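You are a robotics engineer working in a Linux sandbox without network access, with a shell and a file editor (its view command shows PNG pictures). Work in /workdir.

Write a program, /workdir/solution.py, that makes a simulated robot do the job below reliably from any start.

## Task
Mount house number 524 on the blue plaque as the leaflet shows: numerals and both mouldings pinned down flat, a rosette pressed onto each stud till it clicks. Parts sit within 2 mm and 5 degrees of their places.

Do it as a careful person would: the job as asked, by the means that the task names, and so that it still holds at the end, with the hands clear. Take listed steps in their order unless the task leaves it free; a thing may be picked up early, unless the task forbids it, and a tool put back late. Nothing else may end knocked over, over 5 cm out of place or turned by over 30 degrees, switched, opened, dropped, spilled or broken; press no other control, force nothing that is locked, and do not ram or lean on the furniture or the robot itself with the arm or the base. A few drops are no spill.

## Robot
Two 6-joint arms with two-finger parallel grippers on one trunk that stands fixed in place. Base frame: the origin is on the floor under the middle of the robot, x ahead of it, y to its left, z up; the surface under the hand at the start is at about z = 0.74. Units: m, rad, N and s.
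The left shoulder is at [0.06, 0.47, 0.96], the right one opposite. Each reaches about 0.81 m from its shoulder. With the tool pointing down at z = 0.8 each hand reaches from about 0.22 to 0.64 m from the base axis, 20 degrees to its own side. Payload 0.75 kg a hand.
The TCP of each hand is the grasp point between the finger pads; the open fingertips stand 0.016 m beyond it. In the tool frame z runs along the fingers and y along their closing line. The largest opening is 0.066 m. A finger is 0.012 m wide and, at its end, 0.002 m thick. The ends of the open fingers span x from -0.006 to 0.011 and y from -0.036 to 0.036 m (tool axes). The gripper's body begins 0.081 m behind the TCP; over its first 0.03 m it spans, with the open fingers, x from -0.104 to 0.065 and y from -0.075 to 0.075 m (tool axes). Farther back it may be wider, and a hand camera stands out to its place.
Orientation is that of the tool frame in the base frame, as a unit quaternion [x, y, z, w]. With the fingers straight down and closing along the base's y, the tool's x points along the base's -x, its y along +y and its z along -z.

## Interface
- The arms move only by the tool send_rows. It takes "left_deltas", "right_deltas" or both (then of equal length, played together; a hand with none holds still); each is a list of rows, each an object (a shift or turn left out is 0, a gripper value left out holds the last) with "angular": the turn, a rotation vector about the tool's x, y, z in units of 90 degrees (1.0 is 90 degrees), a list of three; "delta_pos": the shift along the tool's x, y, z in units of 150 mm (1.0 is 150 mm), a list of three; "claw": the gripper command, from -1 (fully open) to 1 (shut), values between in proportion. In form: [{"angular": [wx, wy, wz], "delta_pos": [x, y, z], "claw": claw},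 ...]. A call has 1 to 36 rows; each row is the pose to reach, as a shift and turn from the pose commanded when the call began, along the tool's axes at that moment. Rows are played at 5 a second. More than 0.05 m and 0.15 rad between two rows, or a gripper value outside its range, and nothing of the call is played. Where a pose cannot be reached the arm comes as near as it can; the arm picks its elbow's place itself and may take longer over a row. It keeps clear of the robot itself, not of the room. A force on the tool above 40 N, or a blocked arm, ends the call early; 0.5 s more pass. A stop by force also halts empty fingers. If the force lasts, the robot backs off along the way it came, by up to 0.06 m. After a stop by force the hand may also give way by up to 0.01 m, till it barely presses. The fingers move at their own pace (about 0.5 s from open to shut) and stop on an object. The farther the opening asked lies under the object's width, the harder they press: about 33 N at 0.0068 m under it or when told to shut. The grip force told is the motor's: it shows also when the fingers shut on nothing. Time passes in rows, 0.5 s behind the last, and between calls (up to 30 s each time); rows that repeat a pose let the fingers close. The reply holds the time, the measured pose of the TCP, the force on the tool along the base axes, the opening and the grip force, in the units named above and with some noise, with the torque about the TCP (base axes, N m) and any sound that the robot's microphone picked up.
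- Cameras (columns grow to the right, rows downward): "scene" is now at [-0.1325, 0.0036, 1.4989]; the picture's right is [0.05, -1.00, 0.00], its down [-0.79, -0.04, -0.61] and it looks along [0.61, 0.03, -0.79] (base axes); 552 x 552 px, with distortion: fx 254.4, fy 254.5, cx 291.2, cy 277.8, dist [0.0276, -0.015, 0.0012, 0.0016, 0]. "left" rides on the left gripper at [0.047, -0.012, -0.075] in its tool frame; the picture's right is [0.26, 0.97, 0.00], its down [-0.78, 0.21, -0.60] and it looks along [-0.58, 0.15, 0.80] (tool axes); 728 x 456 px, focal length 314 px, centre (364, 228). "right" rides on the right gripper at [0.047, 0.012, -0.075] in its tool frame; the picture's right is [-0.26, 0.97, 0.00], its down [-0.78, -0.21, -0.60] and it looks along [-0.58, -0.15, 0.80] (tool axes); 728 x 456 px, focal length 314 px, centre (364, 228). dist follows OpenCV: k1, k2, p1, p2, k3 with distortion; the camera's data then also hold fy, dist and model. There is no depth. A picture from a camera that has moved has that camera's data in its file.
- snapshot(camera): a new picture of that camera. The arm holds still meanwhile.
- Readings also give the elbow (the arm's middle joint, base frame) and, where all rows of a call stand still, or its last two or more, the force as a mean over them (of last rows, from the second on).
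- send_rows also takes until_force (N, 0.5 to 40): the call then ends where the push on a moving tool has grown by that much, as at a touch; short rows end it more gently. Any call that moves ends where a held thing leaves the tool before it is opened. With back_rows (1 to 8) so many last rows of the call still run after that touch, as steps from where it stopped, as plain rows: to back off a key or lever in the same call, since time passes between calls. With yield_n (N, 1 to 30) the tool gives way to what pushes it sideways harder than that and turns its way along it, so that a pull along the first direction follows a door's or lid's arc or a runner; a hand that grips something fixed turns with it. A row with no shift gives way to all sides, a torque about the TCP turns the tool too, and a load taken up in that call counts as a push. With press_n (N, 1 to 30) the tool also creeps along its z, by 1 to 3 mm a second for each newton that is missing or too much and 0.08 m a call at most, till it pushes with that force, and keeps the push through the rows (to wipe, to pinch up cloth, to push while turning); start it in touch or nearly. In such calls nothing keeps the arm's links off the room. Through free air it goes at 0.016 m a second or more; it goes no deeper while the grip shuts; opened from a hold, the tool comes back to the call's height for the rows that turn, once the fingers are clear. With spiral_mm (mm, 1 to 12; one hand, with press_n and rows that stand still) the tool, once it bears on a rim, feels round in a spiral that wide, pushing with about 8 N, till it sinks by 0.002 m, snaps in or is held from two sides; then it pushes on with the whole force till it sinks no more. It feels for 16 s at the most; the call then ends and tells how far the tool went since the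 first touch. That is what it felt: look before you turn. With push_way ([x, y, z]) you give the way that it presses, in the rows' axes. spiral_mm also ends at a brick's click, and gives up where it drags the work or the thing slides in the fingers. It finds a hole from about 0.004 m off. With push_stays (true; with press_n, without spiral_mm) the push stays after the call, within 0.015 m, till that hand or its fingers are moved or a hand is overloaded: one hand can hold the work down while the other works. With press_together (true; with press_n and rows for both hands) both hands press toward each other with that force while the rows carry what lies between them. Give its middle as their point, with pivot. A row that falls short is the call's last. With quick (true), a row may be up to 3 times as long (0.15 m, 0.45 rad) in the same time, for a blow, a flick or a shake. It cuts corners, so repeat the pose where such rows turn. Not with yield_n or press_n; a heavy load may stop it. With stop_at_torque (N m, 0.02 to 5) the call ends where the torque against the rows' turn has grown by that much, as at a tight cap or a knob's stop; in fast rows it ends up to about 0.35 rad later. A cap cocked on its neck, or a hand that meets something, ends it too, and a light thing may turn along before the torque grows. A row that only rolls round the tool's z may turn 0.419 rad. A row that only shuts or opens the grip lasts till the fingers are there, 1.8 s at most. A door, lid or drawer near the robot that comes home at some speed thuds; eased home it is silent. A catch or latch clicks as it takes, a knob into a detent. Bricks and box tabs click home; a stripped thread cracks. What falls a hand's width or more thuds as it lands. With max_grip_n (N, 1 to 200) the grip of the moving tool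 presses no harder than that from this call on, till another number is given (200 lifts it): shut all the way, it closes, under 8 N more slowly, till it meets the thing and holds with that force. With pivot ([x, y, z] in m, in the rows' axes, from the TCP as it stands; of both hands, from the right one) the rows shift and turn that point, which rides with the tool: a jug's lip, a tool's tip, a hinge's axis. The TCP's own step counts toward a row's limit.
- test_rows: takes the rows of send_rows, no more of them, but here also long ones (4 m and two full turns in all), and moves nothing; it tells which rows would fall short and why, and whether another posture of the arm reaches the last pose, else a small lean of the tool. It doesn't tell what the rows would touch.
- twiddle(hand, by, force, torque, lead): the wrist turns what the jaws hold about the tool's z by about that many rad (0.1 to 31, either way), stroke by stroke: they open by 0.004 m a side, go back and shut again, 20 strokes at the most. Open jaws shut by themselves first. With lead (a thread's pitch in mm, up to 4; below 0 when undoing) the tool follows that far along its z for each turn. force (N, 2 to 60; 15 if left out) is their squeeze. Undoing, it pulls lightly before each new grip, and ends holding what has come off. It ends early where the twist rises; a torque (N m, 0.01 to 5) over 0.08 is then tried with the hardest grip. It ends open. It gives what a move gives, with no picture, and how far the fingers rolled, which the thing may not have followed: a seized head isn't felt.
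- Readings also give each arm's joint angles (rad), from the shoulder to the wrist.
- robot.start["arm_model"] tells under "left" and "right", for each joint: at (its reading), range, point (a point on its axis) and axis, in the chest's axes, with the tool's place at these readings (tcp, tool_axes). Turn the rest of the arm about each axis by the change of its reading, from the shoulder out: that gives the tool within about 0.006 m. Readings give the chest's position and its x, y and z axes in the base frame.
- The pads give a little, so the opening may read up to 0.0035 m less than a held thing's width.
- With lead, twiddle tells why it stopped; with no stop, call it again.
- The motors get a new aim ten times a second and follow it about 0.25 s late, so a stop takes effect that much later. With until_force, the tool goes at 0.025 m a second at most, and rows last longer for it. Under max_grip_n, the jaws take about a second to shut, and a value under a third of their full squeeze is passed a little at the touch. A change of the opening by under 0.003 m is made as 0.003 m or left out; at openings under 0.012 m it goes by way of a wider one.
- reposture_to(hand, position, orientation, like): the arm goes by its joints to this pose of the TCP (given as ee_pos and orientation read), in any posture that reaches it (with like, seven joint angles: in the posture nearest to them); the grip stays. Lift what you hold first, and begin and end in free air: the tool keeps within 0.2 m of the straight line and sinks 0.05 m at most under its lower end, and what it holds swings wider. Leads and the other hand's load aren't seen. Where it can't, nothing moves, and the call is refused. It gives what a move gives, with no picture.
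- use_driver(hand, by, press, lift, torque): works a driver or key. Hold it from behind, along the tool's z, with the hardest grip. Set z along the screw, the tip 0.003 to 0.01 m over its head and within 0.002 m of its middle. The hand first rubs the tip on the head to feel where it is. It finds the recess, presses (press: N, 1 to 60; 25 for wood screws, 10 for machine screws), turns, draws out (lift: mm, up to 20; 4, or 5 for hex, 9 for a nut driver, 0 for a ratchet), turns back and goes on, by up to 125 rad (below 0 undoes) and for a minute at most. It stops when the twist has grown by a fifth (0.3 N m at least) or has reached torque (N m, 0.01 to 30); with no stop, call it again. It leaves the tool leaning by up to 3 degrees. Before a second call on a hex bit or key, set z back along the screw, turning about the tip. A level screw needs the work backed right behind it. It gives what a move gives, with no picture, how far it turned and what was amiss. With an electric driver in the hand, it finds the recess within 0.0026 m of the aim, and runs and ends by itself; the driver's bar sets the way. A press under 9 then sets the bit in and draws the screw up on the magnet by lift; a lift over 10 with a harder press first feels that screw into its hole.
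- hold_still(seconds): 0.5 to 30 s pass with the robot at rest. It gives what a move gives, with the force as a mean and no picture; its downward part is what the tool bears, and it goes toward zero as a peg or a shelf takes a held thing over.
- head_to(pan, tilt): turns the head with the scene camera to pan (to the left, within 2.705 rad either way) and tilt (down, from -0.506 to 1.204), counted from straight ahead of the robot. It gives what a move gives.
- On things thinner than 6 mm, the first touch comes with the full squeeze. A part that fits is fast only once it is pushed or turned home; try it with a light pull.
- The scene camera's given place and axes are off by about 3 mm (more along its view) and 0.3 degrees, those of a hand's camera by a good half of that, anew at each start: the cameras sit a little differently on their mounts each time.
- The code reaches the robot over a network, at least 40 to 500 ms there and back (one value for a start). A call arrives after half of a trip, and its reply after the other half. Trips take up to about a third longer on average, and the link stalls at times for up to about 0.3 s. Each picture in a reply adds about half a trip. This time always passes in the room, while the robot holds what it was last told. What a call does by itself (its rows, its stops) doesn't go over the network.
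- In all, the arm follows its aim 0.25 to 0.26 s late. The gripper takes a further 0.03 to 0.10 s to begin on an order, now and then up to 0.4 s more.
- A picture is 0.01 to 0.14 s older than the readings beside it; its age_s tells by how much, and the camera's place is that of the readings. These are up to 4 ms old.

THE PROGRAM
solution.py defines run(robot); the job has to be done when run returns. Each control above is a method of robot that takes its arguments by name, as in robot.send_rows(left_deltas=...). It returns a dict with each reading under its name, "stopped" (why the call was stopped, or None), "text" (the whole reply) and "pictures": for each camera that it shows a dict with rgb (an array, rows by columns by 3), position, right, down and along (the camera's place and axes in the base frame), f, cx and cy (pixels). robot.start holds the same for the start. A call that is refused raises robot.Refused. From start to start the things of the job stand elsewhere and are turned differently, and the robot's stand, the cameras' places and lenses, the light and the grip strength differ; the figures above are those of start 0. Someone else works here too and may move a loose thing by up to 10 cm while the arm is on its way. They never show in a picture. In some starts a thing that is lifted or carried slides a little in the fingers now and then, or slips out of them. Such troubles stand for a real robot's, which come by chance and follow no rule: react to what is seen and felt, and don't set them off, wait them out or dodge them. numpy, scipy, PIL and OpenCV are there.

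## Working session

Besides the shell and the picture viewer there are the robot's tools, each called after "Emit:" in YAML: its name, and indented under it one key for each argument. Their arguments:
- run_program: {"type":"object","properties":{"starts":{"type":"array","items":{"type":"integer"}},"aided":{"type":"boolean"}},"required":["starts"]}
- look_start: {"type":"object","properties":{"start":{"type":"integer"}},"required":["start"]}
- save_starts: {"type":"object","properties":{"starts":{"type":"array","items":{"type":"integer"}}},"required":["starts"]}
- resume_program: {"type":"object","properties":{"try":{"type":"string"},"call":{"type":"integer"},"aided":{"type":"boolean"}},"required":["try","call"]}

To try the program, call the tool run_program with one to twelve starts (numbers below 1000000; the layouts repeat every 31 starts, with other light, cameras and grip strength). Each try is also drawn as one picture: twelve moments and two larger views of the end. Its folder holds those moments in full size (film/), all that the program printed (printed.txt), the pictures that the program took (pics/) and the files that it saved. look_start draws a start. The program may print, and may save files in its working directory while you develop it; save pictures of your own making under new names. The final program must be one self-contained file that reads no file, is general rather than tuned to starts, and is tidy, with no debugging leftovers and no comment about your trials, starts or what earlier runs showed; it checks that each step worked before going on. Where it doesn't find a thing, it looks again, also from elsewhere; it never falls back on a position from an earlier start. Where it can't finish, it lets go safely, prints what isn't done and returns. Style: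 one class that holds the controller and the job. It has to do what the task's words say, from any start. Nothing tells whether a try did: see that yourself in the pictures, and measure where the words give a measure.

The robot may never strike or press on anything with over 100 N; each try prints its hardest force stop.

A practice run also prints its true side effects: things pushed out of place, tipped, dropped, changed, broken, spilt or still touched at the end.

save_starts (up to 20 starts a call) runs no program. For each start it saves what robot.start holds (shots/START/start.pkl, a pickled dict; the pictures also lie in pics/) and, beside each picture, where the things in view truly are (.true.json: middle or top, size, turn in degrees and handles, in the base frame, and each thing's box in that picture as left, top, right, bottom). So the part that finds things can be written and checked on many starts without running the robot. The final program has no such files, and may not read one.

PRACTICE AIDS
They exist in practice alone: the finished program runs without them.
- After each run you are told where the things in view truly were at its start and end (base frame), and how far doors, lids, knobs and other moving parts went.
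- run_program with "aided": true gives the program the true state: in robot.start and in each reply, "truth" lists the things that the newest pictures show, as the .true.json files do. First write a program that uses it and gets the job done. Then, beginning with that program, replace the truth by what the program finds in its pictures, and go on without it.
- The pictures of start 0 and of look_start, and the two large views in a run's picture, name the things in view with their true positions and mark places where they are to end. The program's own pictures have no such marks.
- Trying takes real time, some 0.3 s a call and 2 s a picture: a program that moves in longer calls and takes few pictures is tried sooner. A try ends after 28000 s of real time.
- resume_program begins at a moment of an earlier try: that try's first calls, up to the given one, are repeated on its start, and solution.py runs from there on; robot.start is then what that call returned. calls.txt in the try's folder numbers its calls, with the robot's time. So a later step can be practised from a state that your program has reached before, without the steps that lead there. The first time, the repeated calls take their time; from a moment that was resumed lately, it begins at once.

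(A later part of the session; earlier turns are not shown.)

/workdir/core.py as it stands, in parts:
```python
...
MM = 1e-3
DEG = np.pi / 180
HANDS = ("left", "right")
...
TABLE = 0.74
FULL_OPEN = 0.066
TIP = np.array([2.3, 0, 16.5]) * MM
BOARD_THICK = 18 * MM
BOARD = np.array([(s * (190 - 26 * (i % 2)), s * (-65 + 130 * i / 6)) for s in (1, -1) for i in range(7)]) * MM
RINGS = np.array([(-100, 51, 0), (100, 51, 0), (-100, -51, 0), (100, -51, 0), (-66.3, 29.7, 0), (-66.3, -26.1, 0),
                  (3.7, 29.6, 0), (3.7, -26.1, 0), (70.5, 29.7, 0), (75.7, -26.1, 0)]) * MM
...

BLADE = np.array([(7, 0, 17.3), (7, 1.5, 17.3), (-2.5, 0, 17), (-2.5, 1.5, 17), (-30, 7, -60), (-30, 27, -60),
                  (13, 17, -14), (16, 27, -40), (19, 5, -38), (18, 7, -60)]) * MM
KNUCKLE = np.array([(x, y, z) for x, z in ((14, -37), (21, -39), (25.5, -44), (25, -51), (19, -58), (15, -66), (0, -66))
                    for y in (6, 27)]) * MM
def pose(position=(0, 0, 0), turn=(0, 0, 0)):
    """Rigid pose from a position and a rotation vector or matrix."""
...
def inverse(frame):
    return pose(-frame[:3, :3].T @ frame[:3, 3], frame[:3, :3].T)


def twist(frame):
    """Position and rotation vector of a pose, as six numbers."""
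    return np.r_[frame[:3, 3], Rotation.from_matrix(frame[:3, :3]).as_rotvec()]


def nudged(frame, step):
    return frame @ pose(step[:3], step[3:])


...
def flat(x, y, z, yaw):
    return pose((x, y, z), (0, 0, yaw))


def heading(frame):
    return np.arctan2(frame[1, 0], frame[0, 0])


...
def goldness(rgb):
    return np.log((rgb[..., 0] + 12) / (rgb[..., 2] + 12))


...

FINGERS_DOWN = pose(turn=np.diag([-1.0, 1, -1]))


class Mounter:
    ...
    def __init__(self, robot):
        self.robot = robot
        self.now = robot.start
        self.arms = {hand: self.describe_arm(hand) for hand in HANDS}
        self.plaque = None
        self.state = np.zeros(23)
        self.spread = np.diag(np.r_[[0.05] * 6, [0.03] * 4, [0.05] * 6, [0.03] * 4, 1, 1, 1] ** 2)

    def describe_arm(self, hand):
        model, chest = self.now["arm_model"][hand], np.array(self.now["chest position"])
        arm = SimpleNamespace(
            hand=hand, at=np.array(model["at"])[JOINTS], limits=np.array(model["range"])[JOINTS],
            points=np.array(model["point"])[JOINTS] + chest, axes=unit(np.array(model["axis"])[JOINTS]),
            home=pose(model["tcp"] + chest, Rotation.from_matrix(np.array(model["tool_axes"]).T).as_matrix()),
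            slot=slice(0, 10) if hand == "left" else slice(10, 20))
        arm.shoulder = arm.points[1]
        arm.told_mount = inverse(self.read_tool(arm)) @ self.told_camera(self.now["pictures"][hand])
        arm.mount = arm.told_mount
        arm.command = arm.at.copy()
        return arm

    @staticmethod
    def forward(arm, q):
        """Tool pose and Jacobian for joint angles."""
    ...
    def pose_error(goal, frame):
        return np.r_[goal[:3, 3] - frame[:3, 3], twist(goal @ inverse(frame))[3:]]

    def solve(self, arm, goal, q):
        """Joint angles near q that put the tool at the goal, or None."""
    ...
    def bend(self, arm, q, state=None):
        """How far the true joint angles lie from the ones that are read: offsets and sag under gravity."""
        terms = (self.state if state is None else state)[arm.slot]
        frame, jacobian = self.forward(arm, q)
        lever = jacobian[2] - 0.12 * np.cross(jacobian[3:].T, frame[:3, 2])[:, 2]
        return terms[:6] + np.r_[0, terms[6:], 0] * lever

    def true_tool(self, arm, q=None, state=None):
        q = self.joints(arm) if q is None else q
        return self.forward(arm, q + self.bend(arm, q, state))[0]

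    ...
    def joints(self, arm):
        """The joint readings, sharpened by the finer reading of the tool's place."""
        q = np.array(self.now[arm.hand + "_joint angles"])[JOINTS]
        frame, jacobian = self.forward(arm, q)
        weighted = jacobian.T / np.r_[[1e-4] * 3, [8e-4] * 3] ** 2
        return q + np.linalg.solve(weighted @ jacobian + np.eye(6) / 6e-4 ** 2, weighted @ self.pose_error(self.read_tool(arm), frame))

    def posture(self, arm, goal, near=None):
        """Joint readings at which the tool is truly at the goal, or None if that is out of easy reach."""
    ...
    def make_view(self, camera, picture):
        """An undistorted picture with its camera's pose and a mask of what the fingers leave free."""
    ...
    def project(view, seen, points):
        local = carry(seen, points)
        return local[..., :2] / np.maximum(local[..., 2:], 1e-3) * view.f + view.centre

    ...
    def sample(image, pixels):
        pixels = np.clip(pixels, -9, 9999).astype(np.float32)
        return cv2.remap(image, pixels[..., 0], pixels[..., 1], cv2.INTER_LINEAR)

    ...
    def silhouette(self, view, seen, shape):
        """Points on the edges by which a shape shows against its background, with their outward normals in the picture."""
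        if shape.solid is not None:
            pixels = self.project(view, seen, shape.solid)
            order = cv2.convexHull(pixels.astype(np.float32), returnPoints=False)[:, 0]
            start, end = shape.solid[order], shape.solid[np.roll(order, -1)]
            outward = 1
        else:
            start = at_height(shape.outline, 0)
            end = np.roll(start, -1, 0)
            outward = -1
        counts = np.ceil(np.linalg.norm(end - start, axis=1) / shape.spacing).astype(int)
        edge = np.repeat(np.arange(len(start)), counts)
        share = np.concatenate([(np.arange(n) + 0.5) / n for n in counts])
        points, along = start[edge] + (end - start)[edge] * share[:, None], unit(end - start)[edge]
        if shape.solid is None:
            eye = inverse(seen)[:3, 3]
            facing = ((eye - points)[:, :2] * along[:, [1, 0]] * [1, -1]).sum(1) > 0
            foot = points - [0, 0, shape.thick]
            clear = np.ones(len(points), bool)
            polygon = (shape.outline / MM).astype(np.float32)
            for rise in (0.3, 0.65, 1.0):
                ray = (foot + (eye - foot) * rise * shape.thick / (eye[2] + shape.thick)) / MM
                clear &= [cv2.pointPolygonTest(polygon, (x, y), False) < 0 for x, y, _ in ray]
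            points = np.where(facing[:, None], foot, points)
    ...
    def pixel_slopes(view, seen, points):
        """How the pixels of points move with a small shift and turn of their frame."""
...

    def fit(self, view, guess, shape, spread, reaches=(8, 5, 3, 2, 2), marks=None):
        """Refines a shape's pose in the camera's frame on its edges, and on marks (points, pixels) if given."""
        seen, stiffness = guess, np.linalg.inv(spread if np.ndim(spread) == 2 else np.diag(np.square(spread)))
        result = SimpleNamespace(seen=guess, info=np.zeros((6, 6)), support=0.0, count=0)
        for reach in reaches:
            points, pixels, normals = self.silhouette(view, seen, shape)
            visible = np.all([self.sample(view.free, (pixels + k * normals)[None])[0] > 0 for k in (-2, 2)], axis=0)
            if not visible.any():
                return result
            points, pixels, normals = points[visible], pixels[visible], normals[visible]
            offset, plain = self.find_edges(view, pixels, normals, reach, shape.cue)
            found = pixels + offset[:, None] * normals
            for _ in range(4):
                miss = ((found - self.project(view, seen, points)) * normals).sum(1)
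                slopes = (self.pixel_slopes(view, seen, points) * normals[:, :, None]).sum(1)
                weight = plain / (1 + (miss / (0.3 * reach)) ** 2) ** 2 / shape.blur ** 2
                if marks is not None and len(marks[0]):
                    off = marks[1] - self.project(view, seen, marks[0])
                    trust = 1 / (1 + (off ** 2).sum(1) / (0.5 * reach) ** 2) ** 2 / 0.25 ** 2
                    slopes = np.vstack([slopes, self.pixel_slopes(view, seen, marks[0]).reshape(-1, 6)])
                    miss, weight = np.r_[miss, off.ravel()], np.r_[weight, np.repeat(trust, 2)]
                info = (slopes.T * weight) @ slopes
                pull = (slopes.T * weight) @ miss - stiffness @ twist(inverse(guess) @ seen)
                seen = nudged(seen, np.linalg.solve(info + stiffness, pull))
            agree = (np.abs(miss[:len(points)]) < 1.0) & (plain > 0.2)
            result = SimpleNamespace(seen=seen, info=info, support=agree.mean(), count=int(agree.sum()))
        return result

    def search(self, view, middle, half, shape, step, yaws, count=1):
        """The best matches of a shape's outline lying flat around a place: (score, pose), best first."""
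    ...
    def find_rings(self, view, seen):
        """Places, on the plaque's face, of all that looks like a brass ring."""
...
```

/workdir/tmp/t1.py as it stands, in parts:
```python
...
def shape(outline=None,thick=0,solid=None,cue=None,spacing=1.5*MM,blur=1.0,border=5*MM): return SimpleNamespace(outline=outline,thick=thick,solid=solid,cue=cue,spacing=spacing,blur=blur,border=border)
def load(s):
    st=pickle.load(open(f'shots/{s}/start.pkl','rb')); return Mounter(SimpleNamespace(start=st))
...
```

```bash
cd /workdir; python3 - <<'E'
s=open('core.py').read()
s=s.replace('''BLADE = np.array([(7, 0, 17.3), (7, 1.5, 17.3), (-2.5, 0, 17), (-2.5, 1.5, 17), (-30, 7, -60), (-30, 27, -60),
                  (13, 17, -14), (16, 27, -40), (19, 5, -38), (18, 7, -60)]) * MM
''','''BLADE = np.array([(7.5, 0.5, 17.5), (8, 2.5, 17.5), (-2.2, 0.5, 17.6), (-2.2, 2, 17.6), (-30, 8, -60), (-30, 27, -60),
                  (13.8, 17.2, -14), (16, 27, -40), (19, 6, -38), (18, 8, -60)]) * MM
BLADE_EDGES = np.array([[(12.72, 14.36, -8), (8.25, 2.83, 16)], [(6, 0.49, 17.47), (-1.49, 0.49, 17.61)],
                        [(-4.07, 0.98, 12), (-17.32, 4.6, -25)]]) * MM
''')
s=s.replace('''            outward = 1
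        else:
''','''            outward = 1
        elif shape.lines is not None:
            start, end, outward = shape.lines[:, 0], shape.lines[:, 1], -1
        else:
''')
s=s.replace('''        if shape.solid is None:
            eye =''','''        if shape.solid is None and shape.lines is None:
            eye =''')
s=s.replace('''FINGERS_DOWN = pose(turn=np.diag([-1.0, 1, -1]))
''','''def shape(cue, outline=None, thick=0.0, solid=None, lines=None, spacing=1.5 * MM, blur=1.0, border=5 * MM):
    """A thing as the cameras see it: an outline with a thickness, a convex solid or some straight edges."""
    return SimpleNamespace(cue=cue, outline=outline, thick=thick, solid=solid, lines=lines,
                           spacing=spacing, blur=blur, border=border)


FINGERS_DOWN = pose(turn=np.diag([-1.0, 1, -1]))
PLAQUE = shape(blueness, BOARD, BOARD_THICK, spacing=4 * MM, blur=2.0, border=20 * MM)
FACE = TABLE + BOARD_THICK
''')
s=s.replace('''        arm.command = arm.at.copy()
''','''        arm.command = arm.at.copy()
        arm.play = np.array([[2.0, 15, 10, 2, 4, 3]] * 2) * 1e-3
        arm.claw = -1.0
''')
s+='''
    # ---------------------------------------------------------------- calibration
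    def calibrate_mount(self, arm, picture):
        """Finds how the camera sits on the hand from the edges of the fingers in its picture."""
        view = self.make_view(arm.hand, picture)
        view.free[3:-3, 3:-3] = 1
        edges = BLADE_EDGES + [0, view.gap / 2, 0]
        fingers = shape(darkness, lines=np.r_[edges, edges[:, ::-1] * [1, -1, 1]], spacing=2 * MM)
        guess = inverse(arm.told_mount)
        to_camera = self.adjoint(arm.told_mount)
        spread = to_camera @ np.diag(np.r_[[1.5 * MM] * 3, [0.12 * DEG] * 3] ** 2) @ to_camera.T
        found = self.fit(view, guess, fingers, spread, (18, 12, 8, 5, 3, 2, 2))
        if found.support > 0.6:
            arm.mount = inverse(found.seen)
        return found.support

    @staticmethod
    def adjoint(frame):
        """Turns a small motion given in a frame into the same motion given in its parent."""
        out = np.zeros((6, 6))
        out[:3, :3] = out[3:, 3:] = frame[:3, :3]
        out[:3, 3:] = np.cross(frame[:3, 3], frame[:3, :3].T).T
        return out

    def plaque_frame(self, state=None):
        x, y, yaw = (self.state if state is None else state)[20:]
        return flat(x, y, FACE, yaw)

    def reset_plaque(self, frame, shift, turn):
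        self.state[20:] = frame[0, 3], frame[1, 3], heading(frame)
        self.spread[20:], self.spread[:, 20:] = 0, 0
        self.spread[20:, 20:] = np.diag(np.array([shift, shift, turn]) ** 2)

    def expected_plaque(self, view, state):
        """The plaque's pose in the camera's frame for a state, and how it changes with the state."""
        def seen(trial):
            return inverse(self.true_tool(view.arm, view.q, trial) @ view.arm.mount) @ self.plaque_frame(trial)

        middle, slopes = seen(state), np.zeros((6, len(state)))
        for i in np.r_[view.arm.slot, 20:23]:
            slopes[:, i] = twist(inverse(middle) @ seen(state + 1e-5 * np.eye(len(state))[i])) / 1e-5
        return middle, slopes

    def sight_plaque(self, view, least=3):
        """Measures the plaque in a hand's picture and learns the arm's errors from it; None if it isn't seen."""
        guess, slopes = self.expected_plaque(view, self.state)
        to_plaque = self.adjoint(inverse(guess) @ inverse(view.arm.mount))
        wobble = to_plaque @ np.diag(np.r_[[0.4 * MM] * 3, [0.15 * DEG] * 3] ** 2) @ to_plaque.T
        spread = slopes @ self.spread @ slopes.T + wobble
        seen, marks = self.match_rings(view, guess, spread)
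        if len(marks[0]) < least:
            return None
        found = self.fit(view, guess, PLAQUE, spread, (4, 3, 2), marks, seen)
        found.rings = len(marks[0])
        if found.count < 15 or found.support < 0.4:
            return None
        info = np.linalg.solve(np.eye(6) + found.info @ wobble, found.info)
        measured = twist(inverse(guess) @ found.seen)
        measured += np.linalg.pinv(found.info + 1e-3 * np.linalg.inv(spread)) @ np.linalg.solve(spread, measured)
        gain = self.spread @ slopes.T @ np.linalg.solve(np.eye(6) + info @ slopes @ self.spread @ slopes.T, info)
        state = self.state + gain @ measured
        for _ in range(2):
            middle, slopes = self.expected_plaque(view, state)
            gain = self.spread @ slopes.T @ np.linalg.solve(np.eye(6) + info @ slopes @ self.spread @ slopes.T, info)
            miss = twist(inverse(middle) @ found.seen) + measured - twist(inverse(guess) @ found.seen)
            state = self.state + gain @ (miss + slopes @ (state - self.state))
        self.state = state
        self.spread = self.spread - gain @ slopes @ self.spread
        view.camera = self.true_tool(view.arm, view.q) @ view.arm.mount
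        found.frame = view.camera @ found.seen
        return found

    def match_rings(self, view, guess, spread):
        """Pairs the rings in a picture with the plaque's holes: the pose that this gives, and the pairs."""
        pixels = self.project(view, guess, self.find_rings(view, guess))
        stiffness = np.linalg.inv(spread)
        best = (0.0, guess, (RINGS[:0], pixels[:0]))
        for first in np.ndindex(len(RINGS), len(pixels)):
            pairs, seen, score = [first], guess, 0.0
            while True:
                rings, found = (list(side) for side in zip(*pairs))
                slopes = self.pixel_slopes(view, seen, RINGS)
                used = slopes[rings].reshape(-1, 6) / 0.5
                doubt = np.linalg.inv(used.T @ used + stiffness)
                for _ in range(3):
                    miss = (pixels[found] - self.project(view, seen, RINGS[rings])).ravel() / 0.5
                    seen = nudged(seen, doubt @ (used.T @ miss - stiffness @ twist(inverse(guess) @ seen)))
                moved = twist(inverse(guess) @ seen)
                score = 14 * len(pairs) - moved @ stiffness @ moved - miss @ miss
                if score > best[0]:
                    best = (score, seen, (RINGS[rings], pixels[found]))
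                if score < -16:
                    break
                off = pixels[None] - self.project(view, seen, RINGS)[:, None]
                gates = np.linalg.inv(slopes @ doubt @ slopes.transpose(0, 2, 1) + 0.8 ** 2 * np.eye(2))
                cost = np.einsum("rpi,rij,rpj->rp", off, gates, off)
                cost[rings], cost[:, found] = np.inf, np.inf
                if cost.min() > 12:
                    break
                pairs.append(np.unravel_index(cost.argmin(), cost.shape))
        return best[1:]

    def survey_plaque(self, view):
        """The plaque's pose from the scene camera, or None."""
        score, frame = self.search(view, (0.45, 0, FACE), (0.33, 0.5), PLAQUE, 5 * MM, np.arange(0, 180, 4) * DEG)[0]
        if score < 0.6:
            return None
        found = self.fit(view, inverse(view.camera) @ frame, PLAQUE, [0.01, 0.01, 1e-4, 1e-4, 1e-4, 0.1], (4, 3, 2))
        frame = view.camera @ found.seen
        tab = np.array([(x, y, z) for x in (-7, 0, 7) for y in (72, 77, 82) for z in (-12,)]) * MM
        sides = [frame, frame @ flat(0, 0, 0, np.pi)]
        gold = [np.sort(goldness(self.sample(view.rgb, self.project(view, inverse(view.camera) @ side, tab)[None]))[0])[-4:].mean()
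                for side in sides]
        self.gold = gold
        return sides[int(np.argmax(gold))]

    # ---------------------------------------------------------------- motion
    def droop(self, arm, q):
        """The middle of the band in which friction holds each joint, as reading less command."""
        frame, jacobian = self.forward(arm, q)
        return -np.array([0, 0.042, 0.03, 0, 0, 0]) * jacobian[2]

    def send(self, arm, commands, claw=None, **options):
        """Plays joint commands as rows."""
        arm.claw = arm.claw if claw is None else claw
        for first in range(0, len(commands), 36):
            origin, rows = inverse(self.forward(arm, arm.command)[0]), []
            for q in commands[first:first + 36]:
                step = twist(origin @ self.forward(arm, q)[0])
                rows.append({"delta_pos": (step[:3] / 0.15).tolist(), "angular": (step[3:] / (np.pi / 2)).tolist()})
                if claw is not None:
                    rows[-1]["claw"] = float(claw)
            self.now = self.robot.send_rows(**{arm.hand + "_deltas": rows}, **options)
            arm.command = np.array(q)
            if self.now["stopped"] or "out of reach" in self.now["text"]:
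                return False
        return True

    def follow(self, arm, path, claw=None, learn=0.0):
        """Leads the joints along a path, each command ahead by the joint's play, and ends with the commands centred."""
        start = last = self.joints(arm)
        way, commands = np.zeros(6), []
        for q in path:
            way = np.where(np.abs(q - last) > 5e-4, np.sign(q - last), way)
            last = np.where(np.abs(q - last) > 5e-4, q, last)
            commands.append(q - self.droop(arm, q) + way * np.where(way > 0, *arm.play))
        rest = path[-1] - self.droop(arm, path[-1])
        done = self.send(arm, commands + commands[-1:] * 2 + [rest], claw)
        if done and learn:
            short = way * (path[-1] - self.joints(arm))
            arm.play += learn * np.clip(short, -0.006, 0.006) * [way > 0, way < 0]
        return done

    def line(self, arm, start, end, step):
        """Joint angles that take the tool from one posture to another in a straight line."""
        (a, _), (b, _) = self.forward(arm, start), self.forward(arm, end)
        turn = np.abs(end - start).max()
        count = int(max(1, np.ceil(np.linalg.norm(b[:3, 3] - a[:3, 3]) / step), np.ceil(turn / 0.09)))
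        path = []
        for share in np.arange(1, count + 1) / count:
            q = start + share * (end - start)
            frame = self.forward(arm, q)[0]
            frame[:3, 3] = a[:3, 3] + share * (b[:3, 3] - a[:3, 3])
            straight = self.solve(arm, frame, q)
            path.append(straight if straight is not None and straight[2] > 0.28 else q)
        return path

    def move(self, arm, *goals, step=0.025, claw=None):
        """Takes the tool through true poses."""
        path, q = [], self.joints(arm)
        for goal in goals:
            end = self.posture(arm, goal)
            if end is None:
                raise ValueError("out of reach")
            path += self.line(arm, q, end, step)
            q = end
        return self.follow(arm, path, claw)

    def trim(self, arm, goal, point=TIP, scales=(0.3 * MM, 0.3 * MM, 1.0 * MM, 0.6 * DEG, 0.6 * DEG, 0.3 * DEG), tries=5):
        """Brings a point of the tool finely to where a pose would have it, sparing the sticky joints where it can."""
        for attempt in range(tries + 1):
            q = self.joints(arm)
            frame = self.true_tool(arm, q) @ pose(point)
            jacobian = self.forward(arm, q + self.bend(arm, q))[1]
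            jacobian[:3] += np.cross(jacobian[3:].T, frame[:3, :3] @ point).T
            error = self.pose_error(goal @ pose(point), frame)
            self.trace.append(error)
            error, jacobian = error / scales, jacobian / np.array(scales)[:, None]
            if np.abs(error).max() < 1 or attempt == tries:
                break
            choices = []
            for free in np.ndindex(2, 2, 2, 2, 2, 2):
                step = np.linalg.lstsq(jacobian * free, error, rcond=None)[0]
                choices.append((np.sum((jacobian @ step - error) ** 2) + np.dot(free, [0.4, 1.5, 1.5, 0.2, 0.2, 0.2]), step))
            step = min(choices, key=lambda choice: choice[0])[1]
            self.follow(arm, [q + step], learn=0.8)
        return np.abs(error).max() < 1.5

    def resync(self, arm):
        """Gives the arm an absolute command, from which the rows can count again."""
        q = self.joints(arm)
        arm.command = q - self.droop(arm, q)
        frame = self.forward(arm, arm.command)[0]
        self.now = self.robot.reposture_to(hand=arm.hand, position=frame[:3, 3].tolist(), like=list(self.now[arm.hand + "_joint angles"]),
                                           orientation=Rotation.from_matrix(frame[:3, :3]).as_quat().tolist())

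    def grip(self, arm, opening, rows=3, **options):
        return self.send(arm, [arm.command] * rows, np.clip(1 - 2 * opening / FULL_OPEN, -1, 1), **options)
'''
s=s.replace('''reaches=(8, 5, 3, 2, 2), marks=None):''','''reaches=(8, 5, 3, 2, 2), marks=None, start=None):''')
s=s.replace('''        seen, stiffness = guess, np.linalg.inv(spread if np.ndim(spread) == 2 else np.diag(np.square(spread)))
''','''        seen = guess if start is None else start
        stiffness = np.linalg.inv(spread if np.ndim(spread) == 2 else np.diag(np.square(spread)))
''')
s=s.replace("        self.plaque = None\n","        self.trace = []\n")
open('core.py','w').write(s)
E
sed -i '/^def shape/d' tmp/t1.py
cat > tmp/t3.py <<'E'
import sys; sys.path.insert(0,'tmp')
from t1 import *
def truth(s,name):
    return [t for c in ('scene','left','right') for t in json.load(open(f'shots/{s}/pics/000_{c}.true.json'))['things'] if t['name']==name]
def true_plaque(t): return flat(t['centre'][0],t['centre'][1],FACE,t['yaw']*DEG)@pose((0,-.012,0))
if __name__=='__main__':
  for s in range(40):
    m=load(s); t0=time.time()
    sup=[m.calibrate_mount(m.arms[h],m.now['pictures'][h]) for h in HANDS]
    v=m.make_view('scene',m.now['pictures']['scene']); f=m.survey_plaque(v); T=true_plaque(truth(s,'blue house plaque')[0])
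    if f is None: print(s,'none'); continue
    e=twist(inverse(T)@f); t1=time.time()
    m.reset_plaque(f,.006,.03)
    v=m.make_view('left',m.now['pictures']['left']); r=m.sight_plaque(v)
    print(s,np.round(sup,2),(e[:2]*1e3).round(1),round(e[5]/DEG,1),np.round(m.gold,2),'|',r and (r.rings,round(r.support,2),r.count),(m.state[:6]*1e3).round(0),round(t1-t0,1),round(time.time()-t1,1))
E
python3 tmp/t3.py
```

```text
0 [0.99 0.99] [-2.3  1.7] 0.3 [ 0.6  -0.07] | (8, np.float64(0.94), 164) [ 14.  13. -21. -18.  31. -66.] 0.1 0.1
1 [1.   0.96] [-1.6 -5. ] -0.3 [ 0.72 -0.01] | (10, np.float64(0.9), 223) [  7.   1.   6. -28.  -6. -18.] 0.1 0.1
2 [1.   0.97] [0.4 1.7] 0.0 [0.98 0.06] | (9, np.float64(0.89), 203) [  3.  11. -11. -24.  41. -37.] 0.1 0.1
3 [0.97 0.95] [ 7.3 -7.3] 0.3 [0.05 0.18] | (10, np.float64(0.99), 180) [ 46.   6.  -6. -33. -26. -12.] 0.1 0.1
4 [0.97 1.  ] [ 3.7 -4. ] -0.2 [0.71 0.09] | (10, np.float64(0.95), 278) [-7. -7. 15.  7. -3. 25.] 0.1 0.1
5 [1. 1.] [-7.   2.5] -0.2 [0.85 0.3 ] | (9, np.float64(0.93), 193) [ 30.  16. -21. -71. -21. -55.] 0.1 0.1
6 [1.   0.97] [ 3.8 -0.6] 0.1 [ 0.76 -0.09] | (7, np.float64(0.92), 188) [ 15.   3.  -3. -84.   5.  21.] 0.1 0.1
7 [1.   0.99] [-0.6 -2.5] 0.1 [-0.04  0.5 ] | (9, np.float64(0.98), 199) [ -5. -14.  20.  18. -34.  30.] 0.1 0.1
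8 [1. 1.] [-1.9  3.7] -0.3 [ 0.68 -0.02] | (7, np.float64(0.96), 191) [  5.   9. -16. -12.  38. -41.] 0.1 0.1
9 [0.99 0.96] [0.2 5.7] -0.4 [-0.06  0.39] | (8, np.float64(0.95), 207) [ -4.   8. -16.  35. -16. -64.] 0.1 0.1
10 [0.95 1.  ] [-1.6  2.3] -0.3 [0.78 0.04] | (8, np.float64(0.8), 168) [  2.  13. -15. -25.  31. -26.] 0.1 0.1
11 [1. 1.] [5.8 0.5] 0.3 [0.79 0.12] | (9, np.float64(0.98), 176) [ 15.   6.  -4. -65. -18.  26.] 0.1 0.1
12 [0.97 0.96] [2.2 2.8] 0.4 [0.01 0.16] | (6, np.float64(0.96), 173) [ -9.   5.   1.  40. -15.   2.] 0.1 0.1
13 [1. 1.] [-1.5 -9. ] 0.4 [-0.03  0.55] | (10, np.float64(0.93), 190) [-19.  -8.  18.  27.  19. -37.] 0.1 0.1
14 [0.99 0.96] [5.4 6.1] 0.0 [0.14 0.58] | (5, np.float64(0.71), 110) [ -0.  14. -17. -50.  37. -17.] 0.1 0.1
15 [0.99 1.  ] [ 0.6 -3.1] -0.5 [0.07 0.7 ] | (10, np.float64(0.89), 259) [-16. -13.  19.  33.  -9.  39.] 0.1 0.1
16 [0.97 0.99] [ 3.8 -4.1] 0.2 [0.89 0.03] | (7, np.float64(0.85), 154) [-20.  -7.   9.  16.   5.  12.] 0.1 0.1
17 [0.97 1.  ] [-3.4 -2. ] 0.2 [0.62 0.  ] | (6, np.float64(0.86), 155) [-10.  -2.  -3.  15.  -9.  21.] 0.1 0.1
18 [0.97 0.99] [ 0.7 -4.7] -0.2 [-0.04  0.5 ] | (9, np.float64(0.89), 248) [-23. -14.  15.  42.  28. -10.] 0.1 0.1
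19 [0.97 0.97] [-5.5  2.7] -0.0 [0.76 0.06] | (7, np.float64(0.93), 184) [-20.   6. -10.  37.   5.  -3.] 0.1 0.1
20 [0.99 0.99] [-2.9 -8.4] 0.5 [0.67 0.03] | (6, np.float64(0.96), 133) [-40. -10.  17.  37.  36.   2.] 0.1 0.1
21 [0.97 1.  ] [-2.8  0.2] 0.1 [0.06 0.24] | None [0. 0. 0. 0. 0. 0.] 0.1 0.0
22 [1. 1.] [3.4 0.8] 0.4 [0.12 0.71] | (10, np.float64(0.94), 221) [ 18.  -9.  11.  30. -60. -16.] 0.1 0.1
23 [0.97 1.  ] [-2.   1.9] -0.4 [0.65 0.13] | (8, np.float64(0.91), 186) [ 13.   5. -12.  -6. -14. -46.] 0.1 0.1
24 [0.99 0.99] [-10.3   7.5] 0.6 [-0.    0.05] | (6, np.float64(0.97), 177) [ -5.   7.   9. -70.  15.  -1.] 0.1 0.1
25 [1.   0.96] [ 1.5 -2.6] -0.2 [ 0.85 -0.02] | (10, np.float64(0.84), 198) [ 13.   3.   8. -47.  -5.  23.] 0.1 0.1
26 [0.99 1.  ] [-1.3  2.5] 0.3 [0.13 0.59] | (9, np.float64(0.87), 165) [-14.  13. -22.  22.  41. -14.] 0.1 0.1
27 [1.   0.99] [-3.8  0.6] -0.6 [0.7  0.04] | (5, np.float64(0.95), 263) [ 32.   5.  -2. -39. -18.   8.] 0.1 0.1
28 [0.99 0.99] [  1.3 -11.2] 0.2 [0.07 0.69] | (7, np.float64(0.86), 178) [ -5. -11.  28. -26.   6.  26.] 0.1 0.1
29 [0.96 0.99] [-4.1 -0.4] 0.3 [-0.04  0.52] | (3, np.float64(0.92), 97) [ 10.   3.  -2. -49.  24.  18.] 0.1 0.1
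30 [1. 1.] [4.6 4. ] -0.2 [0.74 0.01] | (8, np.float64(0.94), 242) [ -6.  -3.   9.   5. -14.  19.] 0.1 0.1
31 [1.   0.96] [-0.3  9.5] -0.1 [ 0.65 -0.12] | (7, np.float64(0.94), 163) [ 24.  -0.  -1. -19.  21. -57.] 0.1 0.1
32 [1.   0.99] [-2.   0.8] -0.1 [0.65 0.02] | None [0. 0. 0. 0. 0. 0.] 0.1 0.0
33 [1.   0.97] [-8.3 -7.8] 0.0 [0.87 0.03] | (8, np.float64(0.88), 169) [-21.  19. -26. -23.  42. -55.] 0.1 0.1
34 [0.97 0.95] [0.6 4.3] 0.3 [0.04 0.2 ] | (8, np.float64(0.98), 152) [ 21.   5.  -2. -31. -36. -26.] 0.1 0.1
35 [0.99 1.  ] [-1.2  3.8] -0.5 [0.7  0.02] | (5, np.float64(0.91), 197) [-13.  -1.   7.  18. -12.  11.] 0.1 0.1
36 [0.99 0.99] [-6.9 -6. ] 0.2 [ 0.59 -0.04] | (9, np.float64(0.95), 247) [ 29.   9.  -5. -71. -29. -45.] 0.1 0.1
37 [1. 1.] [ 2.9 -1.4] 0.3 [ 0.72 -0.02] | (8, np.float64(0.93), 198) [ 18.   5.  -7. -83.   8.  24.] 0.1 0.1
38 [1. 1.] [-8.4 -2.2] 0.1 [0.04 0.69] | (10, np.float64(0.93), 277) [-14.  -3.   8.  18. -25.  29.] 0.1 0.1
39 [0.99 0.97] [-0.9 -4.8] -0.1 [ 0.67 -0.02] | (6, np.float64(0.94), 183) [ -6.   5.  -7. -12.  34. -43.] 0.1 0.1
```

```bash
cd /workdir && ls -la && wc -l core.py
```

```text
total 84
drwxr-xr-x  7 agent agent  4096 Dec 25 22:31 .
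drwxr-xr-x 22 root  root   4096 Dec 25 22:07 ..
-rw-r--r--  1 agent agent  4633 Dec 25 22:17 base_explore.py
-rw-r--r--  1 agent agent 30802 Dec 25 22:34 core.py
drwxr-xr-x  2 agent agent  4096 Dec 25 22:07 pics
drwxr-xr-x  6 agent agent  4096 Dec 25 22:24 runs
-rw-r--r--  1 agent agent  1303 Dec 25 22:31 shapes0.py
drwxr-xr-x 42 agent agent  4096 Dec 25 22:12 shots
-rw-r--r--  1 agent agent  5832 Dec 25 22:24 solution.py
drwxr-xr-x  3 agent agent  4096 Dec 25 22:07 start0
drwxr-xr-x  2 agent agent  4096 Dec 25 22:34 tmp
590 core.py
```

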